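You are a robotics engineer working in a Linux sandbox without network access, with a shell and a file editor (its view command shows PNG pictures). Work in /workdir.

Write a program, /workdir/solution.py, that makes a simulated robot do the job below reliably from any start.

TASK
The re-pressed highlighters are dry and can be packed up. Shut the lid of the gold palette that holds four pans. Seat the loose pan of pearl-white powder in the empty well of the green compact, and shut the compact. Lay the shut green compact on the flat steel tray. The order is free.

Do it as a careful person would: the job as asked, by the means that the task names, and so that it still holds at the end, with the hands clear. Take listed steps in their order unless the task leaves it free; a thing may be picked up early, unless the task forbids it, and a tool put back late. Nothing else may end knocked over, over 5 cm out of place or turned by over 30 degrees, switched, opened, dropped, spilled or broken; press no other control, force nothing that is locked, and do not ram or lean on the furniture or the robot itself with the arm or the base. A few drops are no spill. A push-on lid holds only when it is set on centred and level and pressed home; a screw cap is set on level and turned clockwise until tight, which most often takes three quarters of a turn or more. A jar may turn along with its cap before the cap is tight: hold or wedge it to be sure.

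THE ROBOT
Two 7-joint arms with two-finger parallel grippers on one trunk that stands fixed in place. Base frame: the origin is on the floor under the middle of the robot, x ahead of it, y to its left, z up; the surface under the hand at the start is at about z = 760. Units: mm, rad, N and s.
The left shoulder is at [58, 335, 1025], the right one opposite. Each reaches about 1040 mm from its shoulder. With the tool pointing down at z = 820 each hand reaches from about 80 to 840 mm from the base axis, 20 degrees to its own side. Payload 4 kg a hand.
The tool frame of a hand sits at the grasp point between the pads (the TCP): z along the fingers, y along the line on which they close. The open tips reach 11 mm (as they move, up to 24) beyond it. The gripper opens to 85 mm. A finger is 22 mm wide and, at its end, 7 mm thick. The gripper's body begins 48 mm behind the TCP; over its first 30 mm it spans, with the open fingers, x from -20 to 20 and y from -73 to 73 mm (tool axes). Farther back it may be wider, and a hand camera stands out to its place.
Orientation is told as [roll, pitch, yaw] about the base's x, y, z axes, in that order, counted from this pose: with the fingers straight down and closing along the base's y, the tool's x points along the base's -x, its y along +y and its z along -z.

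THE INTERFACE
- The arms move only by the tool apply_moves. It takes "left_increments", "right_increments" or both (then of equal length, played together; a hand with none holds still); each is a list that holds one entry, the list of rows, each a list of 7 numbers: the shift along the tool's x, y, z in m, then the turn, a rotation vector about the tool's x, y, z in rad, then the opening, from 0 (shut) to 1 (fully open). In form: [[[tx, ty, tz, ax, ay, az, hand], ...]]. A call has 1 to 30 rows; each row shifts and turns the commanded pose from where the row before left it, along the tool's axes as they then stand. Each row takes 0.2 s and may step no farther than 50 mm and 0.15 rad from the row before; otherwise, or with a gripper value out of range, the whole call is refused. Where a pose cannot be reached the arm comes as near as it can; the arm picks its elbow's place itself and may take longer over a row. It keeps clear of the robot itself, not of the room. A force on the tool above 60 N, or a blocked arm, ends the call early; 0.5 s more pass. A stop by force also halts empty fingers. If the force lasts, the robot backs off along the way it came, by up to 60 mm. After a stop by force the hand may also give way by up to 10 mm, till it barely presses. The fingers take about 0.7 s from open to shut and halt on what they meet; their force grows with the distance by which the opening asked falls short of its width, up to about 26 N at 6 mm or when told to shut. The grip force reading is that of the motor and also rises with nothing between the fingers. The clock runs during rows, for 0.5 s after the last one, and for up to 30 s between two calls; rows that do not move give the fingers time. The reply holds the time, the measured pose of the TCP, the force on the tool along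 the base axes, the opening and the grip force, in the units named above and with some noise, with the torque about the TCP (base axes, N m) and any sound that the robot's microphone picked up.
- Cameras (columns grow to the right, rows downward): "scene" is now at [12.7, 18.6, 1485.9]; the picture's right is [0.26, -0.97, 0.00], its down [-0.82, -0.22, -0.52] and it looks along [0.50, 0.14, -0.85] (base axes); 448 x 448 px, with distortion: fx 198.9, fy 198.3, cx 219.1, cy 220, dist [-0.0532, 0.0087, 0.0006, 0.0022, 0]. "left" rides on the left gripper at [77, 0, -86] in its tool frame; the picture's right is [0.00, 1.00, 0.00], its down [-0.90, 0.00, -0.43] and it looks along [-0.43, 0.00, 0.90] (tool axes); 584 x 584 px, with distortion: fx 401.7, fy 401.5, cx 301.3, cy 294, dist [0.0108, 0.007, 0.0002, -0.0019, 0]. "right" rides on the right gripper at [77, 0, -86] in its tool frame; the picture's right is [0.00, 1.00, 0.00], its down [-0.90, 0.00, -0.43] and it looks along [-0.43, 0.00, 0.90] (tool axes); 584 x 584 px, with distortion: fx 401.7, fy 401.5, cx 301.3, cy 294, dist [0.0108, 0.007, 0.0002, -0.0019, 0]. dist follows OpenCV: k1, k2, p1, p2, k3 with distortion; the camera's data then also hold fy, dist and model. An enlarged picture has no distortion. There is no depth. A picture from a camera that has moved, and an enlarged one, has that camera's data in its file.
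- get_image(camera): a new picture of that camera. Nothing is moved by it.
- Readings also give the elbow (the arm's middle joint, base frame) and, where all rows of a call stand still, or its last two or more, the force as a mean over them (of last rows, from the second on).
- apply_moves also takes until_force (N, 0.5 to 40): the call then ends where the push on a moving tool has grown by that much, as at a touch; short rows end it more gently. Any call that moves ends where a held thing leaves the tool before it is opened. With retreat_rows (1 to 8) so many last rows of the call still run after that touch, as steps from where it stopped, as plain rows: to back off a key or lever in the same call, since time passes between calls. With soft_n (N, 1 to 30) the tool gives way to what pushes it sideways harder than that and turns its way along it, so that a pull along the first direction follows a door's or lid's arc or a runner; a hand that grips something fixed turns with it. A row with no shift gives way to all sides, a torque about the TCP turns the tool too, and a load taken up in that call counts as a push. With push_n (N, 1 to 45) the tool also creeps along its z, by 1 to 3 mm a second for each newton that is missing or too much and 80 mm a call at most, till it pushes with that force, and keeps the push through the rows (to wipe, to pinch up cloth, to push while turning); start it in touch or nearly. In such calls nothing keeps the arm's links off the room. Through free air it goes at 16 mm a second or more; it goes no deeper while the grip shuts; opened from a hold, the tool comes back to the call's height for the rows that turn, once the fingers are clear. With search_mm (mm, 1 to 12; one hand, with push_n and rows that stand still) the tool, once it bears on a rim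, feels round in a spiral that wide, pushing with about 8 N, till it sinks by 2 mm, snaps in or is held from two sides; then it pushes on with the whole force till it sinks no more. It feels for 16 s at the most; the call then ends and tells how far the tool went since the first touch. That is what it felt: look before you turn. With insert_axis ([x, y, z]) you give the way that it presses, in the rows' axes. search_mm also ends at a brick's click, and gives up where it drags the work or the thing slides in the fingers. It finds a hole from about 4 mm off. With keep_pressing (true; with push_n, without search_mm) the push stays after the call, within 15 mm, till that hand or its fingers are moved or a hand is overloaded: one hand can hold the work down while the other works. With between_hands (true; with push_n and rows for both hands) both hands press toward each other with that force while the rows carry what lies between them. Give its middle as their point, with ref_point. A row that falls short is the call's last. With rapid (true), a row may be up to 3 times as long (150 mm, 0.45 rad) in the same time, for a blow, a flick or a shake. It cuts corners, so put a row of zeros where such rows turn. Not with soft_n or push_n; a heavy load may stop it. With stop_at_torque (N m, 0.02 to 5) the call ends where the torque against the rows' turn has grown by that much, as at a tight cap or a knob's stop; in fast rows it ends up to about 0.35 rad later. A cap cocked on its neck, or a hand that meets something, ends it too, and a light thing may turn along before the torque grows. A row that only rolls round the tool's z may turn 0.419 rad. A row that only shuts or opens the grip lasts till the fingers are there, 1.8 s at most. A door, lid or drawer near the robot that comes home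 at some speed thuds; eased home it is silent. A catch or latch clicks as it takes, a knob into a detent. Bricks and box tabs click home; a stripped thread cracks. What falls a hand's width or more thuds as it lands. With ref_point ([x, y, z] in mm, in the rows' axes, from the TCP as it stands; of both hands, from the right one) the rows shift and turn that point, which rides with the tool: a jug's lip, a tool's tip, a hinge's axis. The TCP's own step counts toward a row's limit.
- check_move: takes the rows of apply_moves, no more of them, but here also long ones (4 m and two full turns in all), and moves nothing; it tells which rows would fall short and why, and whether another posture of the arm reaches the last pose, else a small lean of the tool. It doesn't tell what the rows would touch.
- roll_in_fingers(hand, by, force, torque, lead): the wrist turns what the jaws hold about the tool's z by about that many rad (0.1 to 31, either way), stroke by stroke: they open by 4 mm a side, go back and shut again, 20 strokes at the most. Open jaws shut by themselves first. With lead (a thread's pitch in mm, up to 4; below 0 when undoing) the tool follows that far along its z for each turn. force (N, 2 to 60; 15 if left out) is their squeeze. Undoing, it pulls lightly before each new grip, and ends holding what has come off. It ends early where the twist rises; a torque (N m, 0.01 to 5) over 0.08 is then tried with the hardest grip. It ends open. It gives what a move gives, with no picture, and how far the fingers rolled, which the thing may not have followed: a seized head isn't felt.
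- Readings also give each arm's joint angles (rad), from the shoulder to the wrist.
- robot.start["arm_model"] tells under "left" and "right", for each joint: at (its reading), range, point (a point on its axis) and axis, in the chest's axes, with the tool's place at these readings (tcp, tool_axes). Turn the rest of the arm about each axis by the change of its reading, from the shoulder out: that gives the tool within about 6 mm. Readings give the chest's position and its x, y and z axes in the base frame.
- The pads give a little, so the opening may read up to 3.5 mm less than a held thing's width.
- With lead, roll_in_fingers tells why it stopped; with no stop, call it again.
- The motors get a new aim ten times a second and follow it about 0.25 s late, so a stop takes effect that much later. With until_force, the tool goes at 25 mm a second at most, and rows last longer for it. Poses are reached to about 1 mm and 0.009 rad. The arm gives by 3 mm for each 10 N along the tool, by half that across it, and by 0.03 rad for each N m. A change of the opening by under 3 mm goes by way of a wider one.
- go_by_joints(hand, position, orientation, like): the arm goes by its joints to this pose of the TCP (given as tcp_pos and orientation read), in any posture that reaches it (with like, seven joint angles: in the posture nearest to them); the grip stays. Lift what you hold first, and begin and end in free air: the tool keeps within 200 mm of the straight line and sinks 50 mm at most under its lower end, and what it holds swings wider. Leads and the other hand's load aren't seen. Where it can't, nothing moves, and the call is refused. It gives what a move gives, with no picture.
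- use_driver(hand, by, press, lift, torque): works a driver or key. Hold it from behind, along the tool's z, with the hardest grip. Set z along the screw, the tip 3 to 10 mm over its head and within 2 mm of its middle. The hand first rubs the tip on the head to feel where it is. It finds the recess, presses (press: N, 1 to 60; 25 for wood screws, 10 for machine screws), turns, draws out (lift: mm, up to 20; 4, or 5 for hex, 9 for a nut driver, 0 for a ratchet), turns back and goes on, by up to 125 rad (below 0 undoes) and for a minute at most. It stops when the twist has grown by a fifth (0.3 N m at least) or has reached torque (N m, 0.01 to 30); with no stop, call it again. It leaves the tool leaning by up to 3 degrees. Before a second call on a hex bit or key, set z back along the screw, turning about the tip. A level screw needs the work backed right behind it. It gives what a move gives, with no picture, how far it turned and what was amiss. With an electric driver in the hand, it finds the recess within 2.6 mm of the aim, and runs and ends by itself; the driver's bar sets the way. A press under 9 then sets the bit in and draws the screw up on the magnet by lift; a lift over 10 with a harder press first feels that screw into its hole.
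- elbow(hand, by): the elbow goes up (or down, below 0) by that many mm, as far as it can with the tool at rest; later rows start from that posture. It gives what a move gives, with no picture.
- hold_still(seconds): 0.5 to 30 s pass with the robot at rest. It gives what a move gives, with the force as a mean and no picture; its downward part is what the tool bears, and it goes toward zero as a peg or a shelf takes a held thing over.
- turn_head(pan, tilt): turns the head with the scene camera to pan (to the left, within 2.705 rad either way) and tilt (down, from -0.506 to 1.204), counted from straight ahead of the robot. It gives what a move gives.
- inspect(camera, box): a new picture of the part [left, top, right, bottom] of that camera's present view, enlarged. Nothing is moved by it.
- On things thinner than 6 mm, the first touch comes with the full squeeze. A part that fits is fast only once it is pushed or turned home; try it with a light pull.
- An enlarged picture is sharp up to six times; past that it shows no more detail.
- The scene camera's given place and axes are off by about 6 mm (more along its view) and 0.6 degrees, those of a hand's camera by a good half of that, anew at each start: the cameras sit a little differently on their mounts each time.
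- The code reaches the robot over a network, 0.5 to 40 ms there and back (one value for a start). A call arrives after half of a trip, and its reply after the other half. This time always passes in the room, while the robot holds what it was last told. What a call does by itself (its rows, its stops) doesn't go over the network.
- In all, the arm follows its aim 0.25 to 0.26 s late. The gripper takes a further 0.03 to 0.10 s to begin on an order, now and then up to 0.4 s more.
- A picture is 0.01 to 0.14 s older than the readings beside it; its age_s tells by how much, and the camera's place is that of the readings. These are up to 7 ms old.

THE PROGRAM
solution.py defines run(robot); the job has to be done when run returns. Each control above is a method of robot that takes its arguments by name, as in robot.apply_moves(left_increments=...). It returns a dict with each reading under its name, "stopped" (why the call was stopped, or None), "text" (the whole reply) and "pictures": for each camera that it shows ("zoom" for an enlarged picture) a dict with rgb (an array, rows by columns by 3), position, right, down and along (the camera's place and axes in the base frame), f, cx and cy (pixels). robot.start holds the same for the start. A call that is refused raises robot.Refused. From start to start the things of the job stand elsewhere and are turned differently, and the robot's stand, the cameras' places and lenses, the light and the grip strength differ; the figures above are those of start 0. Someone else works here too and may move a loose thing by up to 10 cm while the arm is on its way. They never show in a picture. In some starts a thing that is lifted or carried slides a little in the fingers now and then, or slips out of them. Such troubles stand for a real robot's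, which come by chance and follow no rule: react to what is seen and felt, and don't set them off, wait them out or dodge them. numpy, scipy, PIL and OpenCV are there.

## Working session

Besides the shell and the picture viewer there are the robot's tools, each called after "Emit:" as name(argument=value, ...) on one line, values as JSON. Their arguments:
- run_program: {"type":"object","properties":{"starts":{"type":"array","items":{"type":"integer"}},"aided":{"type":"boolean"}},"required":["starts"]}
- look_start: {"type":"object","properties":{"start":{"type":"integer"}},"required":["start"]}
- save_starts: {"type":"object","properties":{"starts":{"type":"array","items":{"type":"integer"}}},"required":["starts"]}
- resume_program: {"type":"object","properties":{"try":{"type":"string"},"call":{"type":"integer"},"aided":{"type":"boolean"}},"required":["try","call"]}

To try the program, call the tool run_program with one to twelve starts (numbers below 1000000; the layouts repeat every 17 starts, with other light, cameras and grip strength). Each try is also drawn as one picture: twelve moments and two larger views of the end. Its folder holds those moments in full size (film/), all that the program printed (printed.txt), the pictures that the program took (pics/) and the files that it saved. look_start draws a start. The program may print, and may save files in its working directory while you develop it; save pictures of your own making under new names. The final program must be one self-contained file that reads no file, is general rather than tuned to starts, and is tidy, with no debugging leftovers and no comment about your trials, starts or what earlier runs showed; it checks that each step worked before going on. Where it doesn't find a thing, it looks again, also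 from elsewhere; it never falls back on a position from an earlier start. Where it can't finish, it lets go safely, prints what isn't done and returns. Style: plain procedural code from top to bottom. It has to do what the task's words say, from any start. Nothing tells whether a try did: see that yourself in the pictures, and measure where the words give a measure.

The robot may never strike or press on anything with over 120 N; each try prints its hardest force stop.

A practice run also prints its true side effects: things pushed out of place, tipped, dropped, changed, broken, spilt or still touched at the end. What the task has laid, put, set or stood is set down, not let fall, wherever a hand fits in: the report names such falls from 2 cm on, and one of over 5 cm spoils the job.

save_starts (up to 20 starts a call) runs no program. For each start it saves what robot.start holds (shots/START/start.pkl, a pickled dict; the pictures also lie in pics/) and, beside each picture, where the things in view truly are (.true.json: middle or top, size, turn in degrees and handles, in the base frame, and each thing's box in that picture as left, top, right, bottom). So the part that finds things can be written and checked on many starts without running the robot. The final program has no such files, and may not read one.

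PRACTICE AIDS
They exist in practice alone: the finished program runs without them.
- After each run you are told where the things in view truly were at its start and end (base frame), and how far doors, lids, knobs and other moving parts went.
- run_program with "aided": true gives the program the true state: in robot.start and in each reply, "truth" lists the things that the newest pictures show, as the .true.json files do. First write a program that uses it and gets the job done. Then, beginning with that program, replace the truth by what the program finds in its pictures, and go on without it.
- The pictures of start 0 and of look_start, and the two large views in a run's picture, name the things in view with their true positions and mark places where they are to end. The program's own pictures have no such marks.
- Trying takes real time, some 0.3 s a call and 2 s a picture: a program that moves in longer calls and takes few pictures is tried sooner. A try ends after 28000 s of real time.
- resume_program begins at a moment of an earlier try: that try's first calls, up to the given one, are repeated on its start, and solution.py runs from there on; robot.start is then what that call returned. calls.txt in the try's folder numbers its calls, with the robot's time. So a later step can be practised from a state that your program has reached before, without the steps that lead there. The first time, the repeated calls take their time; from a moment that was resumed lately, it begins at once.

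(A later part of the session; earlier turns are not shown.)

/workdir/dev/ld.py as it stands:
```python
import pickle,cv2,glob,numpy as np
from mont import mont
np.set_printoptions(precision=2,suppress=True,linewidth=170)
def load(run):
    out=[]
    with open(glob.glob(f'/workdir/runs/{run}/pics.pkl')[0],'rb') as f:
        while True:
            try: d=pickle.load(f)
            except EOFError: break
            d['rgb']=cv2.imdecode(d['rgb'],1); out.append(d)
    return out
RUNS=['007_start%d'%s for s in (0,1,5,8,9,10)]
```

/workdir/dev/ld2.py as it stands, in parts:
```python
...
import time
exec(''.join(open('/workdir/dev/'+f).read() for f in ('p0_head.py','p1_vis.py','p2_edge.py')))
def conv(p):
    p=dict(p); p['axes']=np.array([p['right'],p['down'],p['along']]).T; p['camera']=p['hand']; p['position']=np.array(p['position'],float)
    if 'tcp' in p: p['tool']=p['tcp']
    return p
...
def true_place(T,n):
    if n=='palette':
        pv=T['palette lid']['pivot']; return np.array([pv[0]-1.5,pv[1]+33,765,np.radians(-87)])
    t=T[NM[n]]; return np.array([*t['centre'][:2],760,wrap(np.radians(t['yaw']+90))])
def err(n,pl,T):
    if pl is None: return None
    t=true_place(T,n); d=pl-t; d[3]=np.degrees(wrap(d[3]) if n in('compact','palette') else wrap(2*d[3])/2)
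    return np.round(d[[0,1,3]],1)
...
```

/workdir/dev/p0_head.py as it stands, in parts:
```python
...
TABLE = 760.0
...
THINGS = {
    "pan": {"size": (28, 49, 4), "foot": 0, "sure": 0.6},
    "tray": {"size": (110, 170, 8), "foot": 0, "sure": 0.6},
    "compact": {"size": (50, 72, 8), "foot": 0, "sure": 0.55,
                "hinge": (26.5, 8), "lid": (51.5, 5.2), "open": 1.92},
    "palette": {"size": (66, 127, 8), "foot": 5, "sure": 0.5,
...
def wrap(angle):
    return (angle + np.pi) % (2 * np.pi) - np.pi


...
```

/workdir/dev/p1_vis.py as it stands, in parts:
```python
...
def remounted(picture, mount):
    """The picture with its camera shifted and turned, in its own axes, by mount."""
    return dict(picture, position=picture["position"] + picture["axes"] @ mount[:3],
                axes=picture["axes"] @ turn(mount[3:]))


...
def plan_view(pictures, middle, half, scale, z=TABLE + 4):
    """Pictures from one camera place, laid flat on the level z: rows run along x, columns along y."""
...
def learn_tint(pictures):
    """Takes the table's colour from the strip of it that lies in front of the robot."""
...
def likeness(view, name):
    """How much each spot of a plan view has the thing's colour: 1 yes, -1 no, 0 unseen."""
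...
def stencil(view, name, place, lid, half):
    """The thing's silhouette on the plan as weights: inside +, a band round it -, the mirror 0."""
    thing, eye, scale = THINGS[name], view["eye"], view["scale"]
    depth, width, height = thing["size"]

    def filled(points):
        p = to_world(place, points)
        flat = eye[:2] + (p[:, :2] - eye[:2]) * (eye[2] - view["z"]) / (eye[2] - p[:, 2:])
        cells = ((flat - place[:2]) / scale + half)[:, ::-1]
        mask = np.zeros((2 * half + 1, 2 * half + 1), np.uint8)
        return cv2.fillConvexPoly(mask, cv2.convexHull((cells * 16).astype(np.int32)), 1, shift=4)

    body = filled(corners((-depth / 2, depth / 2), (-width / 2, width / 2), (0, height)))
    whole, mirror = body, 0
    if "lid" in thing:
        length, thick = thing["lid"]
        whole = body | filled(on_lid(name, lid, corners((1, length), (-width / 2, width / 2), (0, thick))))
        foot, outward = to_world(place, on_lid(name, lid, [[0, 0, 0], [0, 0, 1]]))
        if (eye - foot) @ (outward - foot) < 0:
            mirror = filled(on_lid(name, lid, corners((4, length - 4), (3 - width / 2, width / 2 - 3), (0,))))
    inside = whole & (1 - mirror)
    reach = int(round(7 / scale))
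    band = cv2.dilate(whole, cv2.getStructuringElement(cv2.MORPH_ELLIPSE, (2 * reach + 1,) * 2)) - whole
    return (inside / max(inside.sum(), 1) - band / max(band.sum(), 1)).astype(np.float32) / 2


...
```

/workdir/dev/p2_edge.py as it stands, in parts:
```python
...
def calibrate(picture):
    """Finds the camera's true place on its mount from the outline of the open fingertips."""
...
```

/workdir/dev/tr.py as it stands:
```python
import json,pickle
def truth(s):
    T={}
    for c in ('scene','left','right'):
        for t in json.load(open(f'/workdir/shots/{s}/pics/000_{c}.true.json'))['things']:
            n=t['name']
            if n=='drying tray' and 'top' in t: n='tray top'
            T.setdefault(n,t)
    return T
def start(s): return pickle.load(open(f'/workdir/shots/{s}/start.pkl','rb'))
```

View /workdir/dev/m0.png

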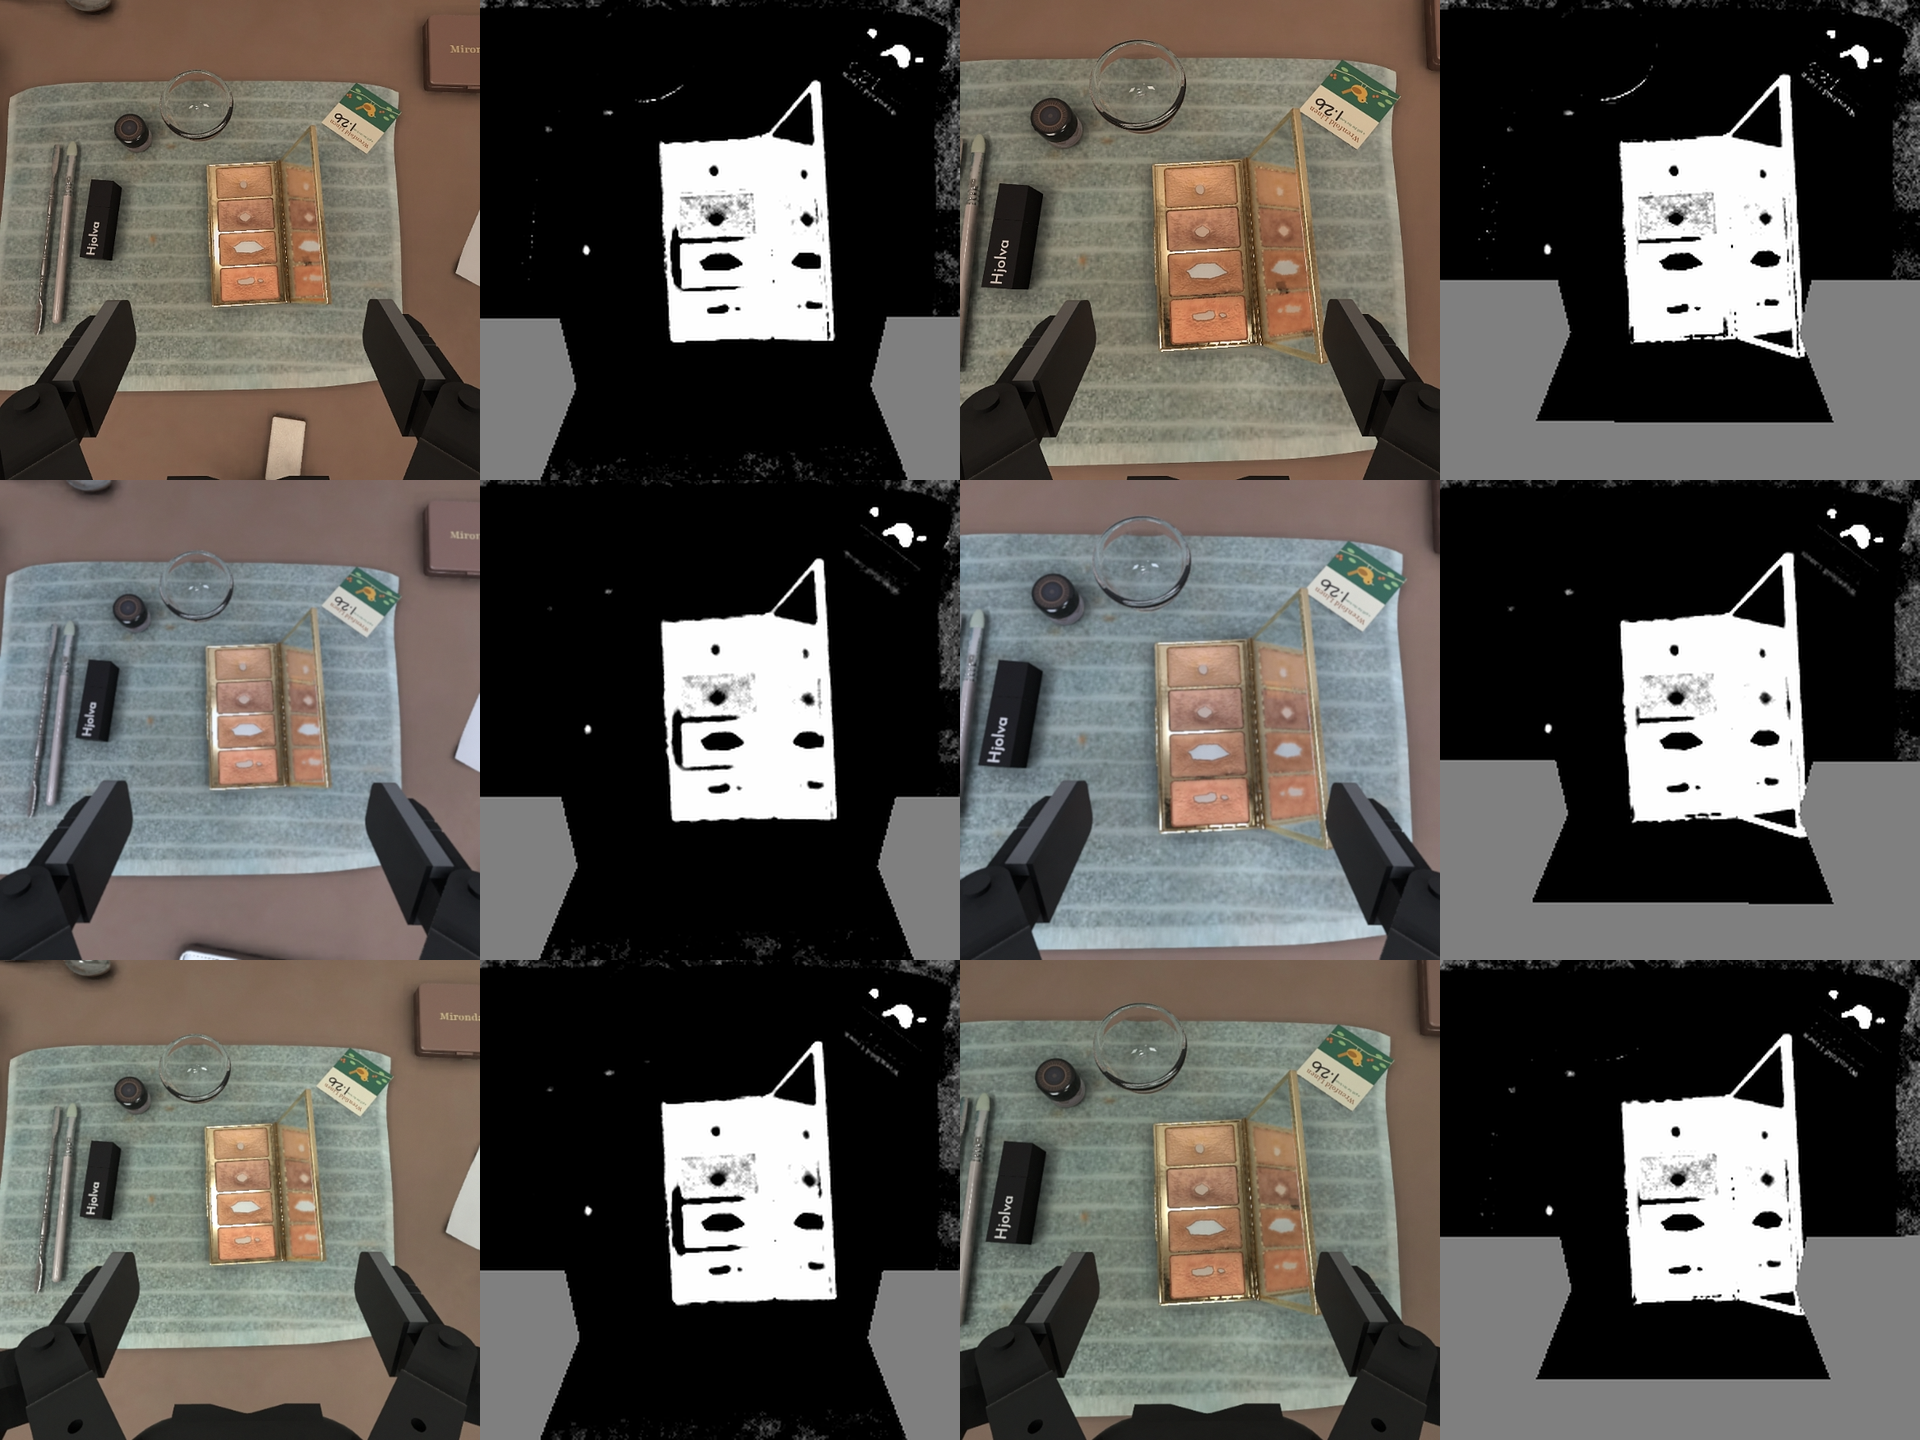

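```bash
cd /workdir/dev; python3 - <<'E'
s=open('p1_vis.py').read()
a=s.index('    inside = whole & (1 - mirror)')
s=s[:a]+'''    disc = cv2.getStructuringElement(cv2.MORPH_ELLIPSE, (2 * int(round(6 / scale)) + 1,) * 2)
    inside = whole & (1 - mirror)
    border = inside & (1 - cv2.erode(whole, disc))
    band = cv2.dilate(whole, disc) - whole
    return sum(share * part.astype(np.float32) / max(int(part.sum()), 1)
               for share, part in ((0.25, inside), (0.25, border), (-0.5, band)))


def best_match(view, like, name, place, yaws, lids, reach):
    """The best (score, place, lid angle) within reach of a place, among these yaws and lid angles."""
    scale = view["scale"]
    half = int((np.hypot(*THINGS[name]["size"][:2]) / 2 + (85 if "lid" in THINGS[name] else 15)) / scale)
    slack = int(np.ceil(reach / scale))
    cell = np.round((place[:2] - view["origin"]) / scale)
    shift = np.float32([[1, 0, half + slack - cell[1]], [0, 1, half + slack - cell[0]]])
    patch = cv2.warpAffine(like, shift, (2 * (half + slack) + 1,) * 2, flags=cv2.INTER_NEAREST)
    best = (-1.0, place, lids[0])
    for lid in lids:
        for yaw in yaws:
            weights = stencil(view, name, np.r_[place[:3], yaw], lid, half)
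            _, score, _, (column, row) = cv2.minMaxLoc(cv2.matchTemplate(patch, weights, cv2.TM_CCORR))
            if score > best[0]:
                xy = view["origin"] + (cell + (row - slack, column - slack)) * scale
                best = (score, np.r_[xy, place[2], wrap(yaw)], lid)
    return best


def detect(view, name, lids=None):
    """Searches a plan view for a thing and gives the best (score, place, lid angle)."""
    thing, scale = THINGS[name], view["scale"]
    lids = lids or ((thing["open"], 1.1, 0.0) if "lid" in thing else (0.0,))
    like = likeness(view, name)
    size = np.sqrt(thing["size"][0] * thing["size"][1])
    mass = np.maximum(like, 0)
    peaks = (cv2.blur(mass, (int(0.8 * size / scale),) * 2)
             - 0.8 * cv2.blur(mass, (int(2.2 * size / scale),) * 2))
    rough = []
    for _ in range(8 if name == "pan" else 3):
        _, strength, _, (column, row) = cv2.minMaxLoc(peaks)
        if strength < 0.1:
            break
        cv2.circle(peaks, (column, row), int(size / scale), 0, -1)
        seed = np.r_[view["origin"] + np.array([row, column]) * scale, TABLE + thing["foot"], 0]
        for lid in lids:
            for yaws in np.linspace(0, 2 * np.pi, 32, endpoint=False).reshape(4, 8)[:4 if lid else 2]:
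                rough.append(best_match(view, like, name, seed, yaws, (lid,), 0.8 * size))
    best = (-1.0, None, 0.0)
    for score, place, lid in sorted(rough, key=lambda match: -match[0])[:5]:
        for step in (0.07, 0.03, 0.012):
            score, place, lid = best_match(view, like, name, place, place[3] + step * np.arange(-2, 3), (lid,), 10)
            if lid:
                score, place, lid = best_match(view, like, name, place, place[3:], lid + step * np.arange(-4, 5, 2), 10)
        best = max(best, (score, place, lid), key=lambda match: match[0])
    return best
'''
open('p1_vis.py','w').write(s)
E
cat > t3.py <<'E'
from ld2 import *
from multiprocessing import Pool
def one(r):
    cv2.setNumThreads(1); o=r+'\n'
    P=[conv(p) for p in load(r)]; T=P[-1]['truth']
    sc=[p for p in P if p['camera']=='scene']; learn_tint(sc)
    v=plan_view(sc,(640,0),np.array([340,700]),2.0)
    for n in THINGS:
        t0=time.time(); s,pl,lid=detect(v,n); o+=f'  scene {n} {s:.2f} {err(n,pl,T)} {lid:.2f} {time.time()-t0:.1f};'
    o+='\n'; M={}
    for t in ('tray','comp high'):
        p=[p for p in P if p['tag']==t][0]; learn_tint([p]); M[p['camera']]=calibrate(p)[0]
    for p in P:
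        n={'pal':'palette','tra':'tray','com':'compact','pan':'pan'}.get(p['tag'][:3])
        if n and 'dist' in p:
            v=plan_view([remounted(p,M[p['camera']])],true_place(T,n),220,1.5)
            t0=time.time(); s,pl,lid=detect(v,n); o+=f"  {p['tag']} {s:.2f} {err(n,pl,T)} {lid:.2f} {time.time()-t0:.1f};"
    return o
print('\n'.join(Pool(6).map(one,RUNS)))
E
nproc; python3 t3.py
```

```text
2
007_start0
  scene pan 0.51 [113.  543.  -82.7] 0.00 0.6;  scene tray 0.92 [17.   8.  -0.5] 0.00 0.8;  scene compact 0.77 [20.   2.  -1.5] 1.92 2.5;  scene palette 0.80 [24.5  3.  -0. ] 1.83 3.6;
  pal high 0.80 [ 0.5  0.5 -0. ] 1.81 4.2;  pal low 0.77 [ 0.5  0.5 -0. ] 1.81 3.8;  tray 0.94 [ 0.5  0.5 -0.5] 0.00 0.4;  tray 0.92 [ 0.5  0.5 -0.5] 0.00 0.4;  comp high 0.82 [ 2.  -1.   0.6] 1.86 2.5;  comp low 0.80 [ 2.  -1.  -1.1] 1.86 3.0;  comp side 0.78 [ 2.  -1.   0.3] 1.88 3.0;  comp side 0.81 [ 0.5 -2.5 -1.5] 1.90 1.7;  pan high 0.83 [ 0.5 -2.5  0.1] 0.00 0.3;  pan low 0.80 [ 0.5 -2.5  0.2] 0.00 0.3;
007_start1
  scene pan 0.75 [ 7.  16.   3.2] 0.00 0.6;  scene tray 0.85 [ 6.  14.   0.5] 0.00 0.8;  scene compact 0.75 [ 7.  13.  -0.7] 1.84 2.5;  scene palette 0.70 [ 0.5 17.  -1.4] 1.81 3.5;
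  pal high 0.80 [ 0.5  0.5 -0.7] 1.81 4.1;  pal low 0.79 [ 0.5  0.5 -0. ] 1.81 3.9;  tray 0.96 [0.5 0.5 0.3] 0.00 1.2;  tray 0.92 [0.5 2.  0.5] 0.00 0.4;  comp high 0.83 [ 0.5 -1.  -0.7] 1.88 2.8;  comp low 0.82 [ 0.5 -2.5 -0.1] 1.91 3.0;  comp side 0.81 [ 0.5 -1.  -0.4] 1.90 3.5;  comp side 0.84 [-1.  -1.   0.3] 1.88 1.1;  pan high 0.86 [0.5 0.5 0.2] 0.00 0.0;  pan low 0.83 [-1.  -1.   0.2] 0.00 0.0;
007_start5
  scene pan 0.73 [ 10.  -15.    2.3] 0.00 0.5;  scene tray 0.84 [15. -8.  0.] 0.00 0.7;  scene compact 0.79 [ 15.  -11.    2.5] 1.92 2.3;  scene palette 0.80 [16.5 -7.  -0. ] 1.81 3.3;
  pal high 0.81 [ 0.5 -1.  -0.7] 1.81 3.9;  pal low 0.78 [ 0.5  0.5 -0. ] 1.79 3.9;  tray 0.88 [0.5 0.5 0. ] 0.00 1.2;  tray 0.84 [0.5 0.5 0. ] 0.00 0.9;  comp high 0.82 [ 0.5  2.  -1.9] 1.86 2.9;  comp low 0.82 [2.  2.  0.8] 1.94 2.9;  comp side 0.78 [ 0.5  2.  -0.1] 1.86 3.5;  comp side 0.84 [-1.   0.5 -0.2] 1.90 1.3;  pan high 0.84 [-1.   0.5  1.3] 0.00 0.1;  pan low 0.79 [-2.5 -1.   1.3] 0.00 0.1;
007_start8
  scene pan 0.80 [ 20.  -23.   -4.3] 0.00 0.4;  scene tray 0.84 [12.  -2.   1.8] 0.00 0.7;  scene compact 0.83 [ 14.  -11.   -0.8] 1.92 2.2;  scene palette 0.70 [24.5 -7.  -0.7] 1.81 3.4;
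  pal high 0.81 [-1.  -1.   0.7] 1.81 3.7;  pal low 0.77 [-1. -1. -0.] 1.81 3.8;  tray 0.93 [0.5 0.5 0. ] 0.00 0.5;  tray 0.93 [-1.   0.5  0. ] 0.00 0.4;  comp high 0.85 [-1.  -1.  -0.8] 1.86 2.6;  comp low 0.81 [-1. -1.  1.] 1.88 2.7;  comp side 0.83 [ 0.5 -1.  -0.8] 1.88 3.0;  comp side 0.80 [ 0.5 -1.  -0.8] 1.88 1.8;  pan high 0.85 [ 2. -1.  1.] 0.00 0.1;  pan low 0.81 [0.5 0.5 0.3] 0.00 0.1;
007_start9
  scene pan 0.68 [ 2.  10.   5.2] 0.00 0.5;  scene tray 0.83 [ 2.  11.   0.7] 0.00 0.7;  scene compact 0.54 [ 0.  10.  -4.4] 1.92 2.1;  scene palette 0.76 [ 0.5 11.  -1.4] 1.81 3.3;
  pal high 0.79 [ 0.5  0.5 -0.7] 1.81 4.1;  pal low 0.75 [-1.   0.5  0.3] 1.81 3.9;  tray 0.93 [ 0.5  0.5 -0. ] 0.00 0.9;  tray 0.91 [-1.   2.  -0.7] 0.00 0.4;  comp high 0.82 [-2.5  0.5 -1.3] 1.84 2.9;  comp low 0.80 [-2.5 -1.  -0.5] 1.86 3.0;  comp side 0.75 [-1.  -2.5 -2.8] 1.92 2.9;  comp side 0.83 [-1.  -2.5  0.6] 1.90 1.9;  pan high 0.83 [-1.  -1.   0.1] 0.00 0.1;  pan low 0.80 [-1.  -1.  -2.3] 0.00 0.1;
007_start10
  scene pan 0.81 [13.  -2.  -4.5] 0.00 0.4;  scene tray 0.94 [18.   6.  -0.7] 0.00 0.8;  scene compact 0.84 [15.   1.   0.1] 1.92 2.5;  scene palette 0.79 [22.5 -5.  -0.6] 1.83 3.6;
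  pal high 0.81 [ 0.5 -1.  -0.7] 1.81 3.8;  pal low 0.76 [ 0.5 -1.  -0.7] 1.81 4.0;  tray 0.94 [0.5 0.5 0.1] 0.00 0.9;  tray 0.91 [-1.   0.5 -0. ] 0.00 0.5;  comp high 0.78 [-1.   2.   0.8] 1.86 2.9;  comp low 0.75 [-1.   2.   0.1] 1.88 2.8;  comp side 0.78 [-1.   0.5  0.4] 1.91 2.9;  comp side 0.84 [-2.5  0.5 -0.6] 1.86 1.6;  pan high 0.86 [-1.   0.5  5. ] 0.00 0.2;  pan low 0.84 [-1.   0.5  5. ] 0.00 0.1;
```

```bash
cd /workdir/dev; python3 - <<'E'
from tr import *
import numpy as np
s=start(0); print(np.round(s['arm_model']['right']['range'],2).T, s.keys(), s['pictures']['right'].keys())
for i in range(17):
    s=start(i); print(i,s['left_tcp_pos'],s['right_tcp_pos'],s['left_orientation'],s['right_orientation'], s['pictures'].keys())
E
cat ../runs/006_start2/printed.txt | cut -c1-230 | tail -95 | grep -v '^     T' | tail -42
```

```text
[[-3.05 -2.2  -3.05  0.03 -3.05 -2.04 -3.05]
 [ 3.05  2.2   3.05  2.53  3.05  2.04  3.05]] dict_keys(['stopped', 'text', 't', 'left_tcp_pos', 'left_orientation', 'left_ft_force', 'left_ft_torque', 'left_finger_gap', 'left_grasp_force', 'left_joint angles', 'left_elbow', 'right_tcp_pos', 'right_orientation', 'right_ft_force', 'right_ft_torque', 'right_finger_gap', 'right_grasp_force', 'right_joint angles', 'right_elbow', 'chest position', 'chest axes', 'head pan, tilt', 'pictures', 'arm_model']) dict_keys(['position', 'right', 'down', 'along', 'f', 'cx', 'cy', 'fy', 'dist', 'model', 'age_s', 'rgb'])
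0 [498.8, 216.0, 1047.6] [495.6, -222.9, 1005.1] [-0.002, -0.002, 0.0] [0.0, 0.0, 0.0] dict_keys(['scene', 'right', 'left'])
1 [458.6, 35.2, 978.1] [476.4, -408.1, 1054.2] [0.0, -0.001, 0.0] [0.0, 0.0, 0.0] dict_keys(['scene', 'right', 'left'])
2 [451.5, 86.5, 1052.9] [438.8, -320.9, 1052.7] [-0.002, 0.0, 0.0] [0.0, 0.0, 0.0] dict_keys(['scene', 'right', 'left'])
3 [510.1, 187.8, 1032.9] [522.7, -334.4, 1002.3] [0.0, 0.0, 0.0] [0.0, -0.002, 0.0] dict_keys(['scene', 'right', 'left'])
4 [507.2, 195.2, 1048.4] [443.7, -121.0, 1083.9] [0.0, 0.0, 0.0] [0.0, 0.0, 0.0] dict_keys(['scene', 'right', 'left'])
5 [458.5, 32.6, 980.6] [419.9, -345.5, 1084.1] [0.0, 0.0, 0.0] [0.0, -0.002, -0.002] dict_keys(['scene', 'right', 'left'])
6 [539.9, 380.3, 985.7] [433.2, -153.7, 1053.4] [0.0, -0.002, 0.0] [0.0, 0.0, 0.0] dict_keys(['scene', 'right', 'left'])
7 [456.0, 58.7, 983.5] [459.6, -290.3, 1041.2] [0.0, 0.0, 0.0] [0.0, 0.0, -0.002] dict_keys(['scene', 'right', 'left'])
8 [500.0, 212.7, 1050.0] [517.3, -166.6, 1025.6] [0.0, 0.0, 0.0] [0.0, 0.0, 0.0] dict_keys(['scene', 'right', 'left'])
9 [530.5, 117.5, 1000.5] [483.5, -317.7, 1033.4] [0.0, 0.0, 0.002] [0.0, -0.002, 0.0] dict_keys(['scene', 'right', 'left'])
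10 [556.5, 367.6, 982.7] [452.9, -79.6, 1038.9] [0.0, 0.0, 0.0] [0.0, 0.0, 0.0] dict_keys(['scene', 'right', 'left'])
11 [469.9, 273.2, 1074.2] [521.8, -151.5, 1009.5] [0.0, -0.002, 0.0] [-0.002, 0.0, 0.0] dict_keys(['scene', 'right', 'left'])
12 [469.6, 273.7, 1022.7] [489.3, -236.6, 997.5] [0.002, 0.0, 0.0] [0.0, -0.002, -0.002] dict_keys(['scene', 'right', 'left'])
13 [373.5, 45.7, 1058.2] [564.3, -348.1, 995.5] [0.0, 0.0, 0.0] [0.0, 0.0, 0.0] dict_keys(['scene', 'right', 'left'])
14 [516.0, 170.9, 1032.2] [504.9, -371.9, 990.2] [0.0, 0.0, 0.0] [0.0, 0.0, 0.0] dict_keys(['scene', 'right', 'left'])
15 [474.6, 264.8, 1009.2] [504.2, -202.7, 1042.3] [0.0, 0.0, 0.0] [0.0, 0.0, 0.0] dict_keys(['scene', 'right', 'left'])
16 [446.5, 110.3, 1073.5] [551.5, -298.3, 980.3] [0.0, 0.0, 0.0] [0.0, 0.0, 0.0] dict_keys(['scene', 'right', 'left'])
press 6 t 71.9 [568.7, -193.6, 798.5] [-0.004, 0.005, -1.656] F [-0.1, 0.1, 0.4] gap 19.8 0.3 q [0.257, 0.784, 0.0, 1.538, -0.009, 0.82, 1.236] stop None
press 5 t 72.9 [568.0, -193.0, 797.3] [-0.004, 0.005, -1.656] F [0.1, 0.1, 0.3] gap 19.8 0.1 q [0.257, 0.785, 0.0, 1.541, -0.007, 0.817, 1.234] stop None
press 4 t 74.7 [567.7, -192.9, 797.0] [-0.002, 0.005, -1.656] F [0.7, -0.5, 1.6] gap 19.8 0.1 q [0.258, 0.785, 0.0, 1.545, -0.007, 0.813, 1.232] stop None
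press 3 t 75.7 [567.7, -192.9, 796.9] [-0.002, 0.003, -1.656] F [-1.3, -0.8, 6.4] gap 19.8 0.5 q [0.258, 0.785, 0.0, 1.543, -0.007, 0.813, 1.232] stop None
press 2 t 76.6 [567.7, -192.8, 796.9] [-0.002, 0.005, -1.656] F [-0.9, -1.2, 6.0] gap 19.8 0.4 q [0.258, 0.785, 0.0, 1.543, -0.007, 0.813, 1.232] stop None
t: 76.6
left_tcp_pos: [399.7, 399.6, 999.8]
left_orientation: [-0.002, 0.0, -1.003]
left_ft_force: [-0.8, 0.6, -0.6]
left_ft_torque: [0.01, 0.0, 0.01]
left_finger_gap: 85.4
left_grasp_force: 0.0
left_joint angles: [-0.168, 0.147, 0.045, 1.857, -0.009, 1.14, -1.923]
left_elbow: [117.9, 346.7, 1438.4]
right_tcp_pos: [567.7, -192.8, 796.9]
right_orientation: [-0.002, 0.005, -1.656]
right_ft_force: [-0.9, -1.2, 6.0]
right_ft_torque: [-0.07, -0.01, 0.01]
right_finger_gap: 19.8
right_grasp_force: 0.4
right_joint angles: [0.258, 0.785, 0.0, 1.543, -0.007, 0.813, 1.232]
right_elbow: [348.0, -259.7, 1319.7]
right joints allow a turn about the tool's z of: [5.061, -2.618]
chest position: [0.1, -0.1, 1024.5]
chest axes: [[1.0, 0.0, 0.0001], [0.0, 1.0, 0.0], [-0.0001, 0.0, 1.0]]
head pan, tilt: [-0.086, 0.974]
pal t 83.5 [767.7, 52.8, 893.0] [0.026, 0.546, -3.086] F [0.4, 0.2, 0.0] gap 85.4 0.1 q [0.456, 0.894, -0.028, 1.107, 0.421, 0.686, -0.784] stop None
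arc 115 t 87.5 [762.9, -1.3, 850.5] [0.037, 0.555, -3.079] F [-0.8, 0.8, 0.4] gap 0.2 17.6 q [0.559, 0.991, 0.024, 1.047, 0.424, 0.66, -0.881] stop None
arc 100 t 89.1 [761.7, 13.4, 854.7] [0.037, 0.555, -3.079] F [-0.1, -0.1, 0.3] gap 0.2 17.9 q [0.539, 0.965, 0.023, 1.091, 0.426, 0.639, -0.869] stop None
arc 85 t 90.8 [761.8, 27.2, 856.1] [0.037, 0.555, -3.079] F [-1.0, 0.4, 0.2] gap 0.2 18.2 q [0.518, 0.948, 0.021, 1.126, 0.426, 0.616, -0.857] stop None
arc 70 t 92.4 [760.9, 41.2, 851.9] [0.037, 0.555, -3.079] F [-0.1, 0.0, 0.7] gap 0.2 17.7 q [0.501, 0.935, 0.024, 1.168, 0.429, 0.581, -0.85] stop None
arc 55 t 94.0 [760.0, 54.5, 845.5] [0.037, 0.555, -3.079] F [0.2, 0.0, 0.1] gap 0.2 18.0 q [0.483, 0.929, 0.026, 1.204, 0.433, 0.545, -0.845] stop None
arc 40 t 95.6 [759.7, 65.5, 835.2] [0.037, 0.555, -3.079] F [0.3, 0.2, -1.3] gap 0.2 17.6 q [0.471, 0.932, 0.035, 1.237, 0.436, 0.504, -0.845] stop None
arc 25 t 97.3 [759.5, 73.9, 822.0] [0.035, 0.555, -3.079] F [0.7, -0.6, 0.5] gap 0.2 17.9 q [0.464, 0.944, 0.044, 1.262, 0.44, 0.468, -0.848] stop None
arc 15 t 98.7 [758.9, 76.7, 813.3] [0.035, 0.555, -3.079] F [0.5, 0.1, 0.1] gap 0.2 17.6 q [0.464, 0.953, 0.052, 1.274, 0.443, 0.443, -0.855] stop None
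   SOUND ['heard: click'] ['heard']
arc 11 t 99.7 [759.0, 76.6, 809.2] [0.035, 0.555, -3.079] F [-0.3, -0.5, 0.6] gap 0.2 17.8 q [0.466, 0.96, 0.056, 1.276, 0.443, 0.436, -0.859] stop None
arc 9 t 100.5 [758.8, 77.8, 806.8] [0.035, 0.553, -3.079] F [-0.3, -0.1, 0.4] gap 0.2 17.8 q [0.466, 0.962, 0.058, 1.279, 0.443, 0.431, -0.859] stop None
arc 7 t 101.3 [758.9, 78.0, 805.9] [0.035, 0.555, -3.079] F [-0.1, 0.6, -0.6] gap 0.2 18.0 q [0.466, 0.963, 0.058, 1.279, 0.445, 0.428, -0.86] stop None
arc 6 t 102.2 [758.9, 78.0, 804.8] [0.035, 0.555, -3.079] F [0.1, 0.0, -0.3] gap 0.2 17.8 q [0.468, 0.965, 0.059, 1.281, 0.445, 0.426, -0.862] stop None
arc 5 t 103.0 [759.0, 77.9, 804.4] [0.035, 0.555, -3.079] F [-0.2, -0.1, 1.7] gap 0.2 18.2 q [0.468, 0.965, 0.061, 1.281, 0.445, 0.422, -0.862] stop None
arc 4 t 103.8 [758.7, 77.9, 804.0] [0.035, 0.555, -3.079] F [0.4, 0.1, 2.6] gap 0.2 12.0 q [0.468, 0.967, 0.061, 1.281, 0.445, 0.422, -0.862] stop None
```

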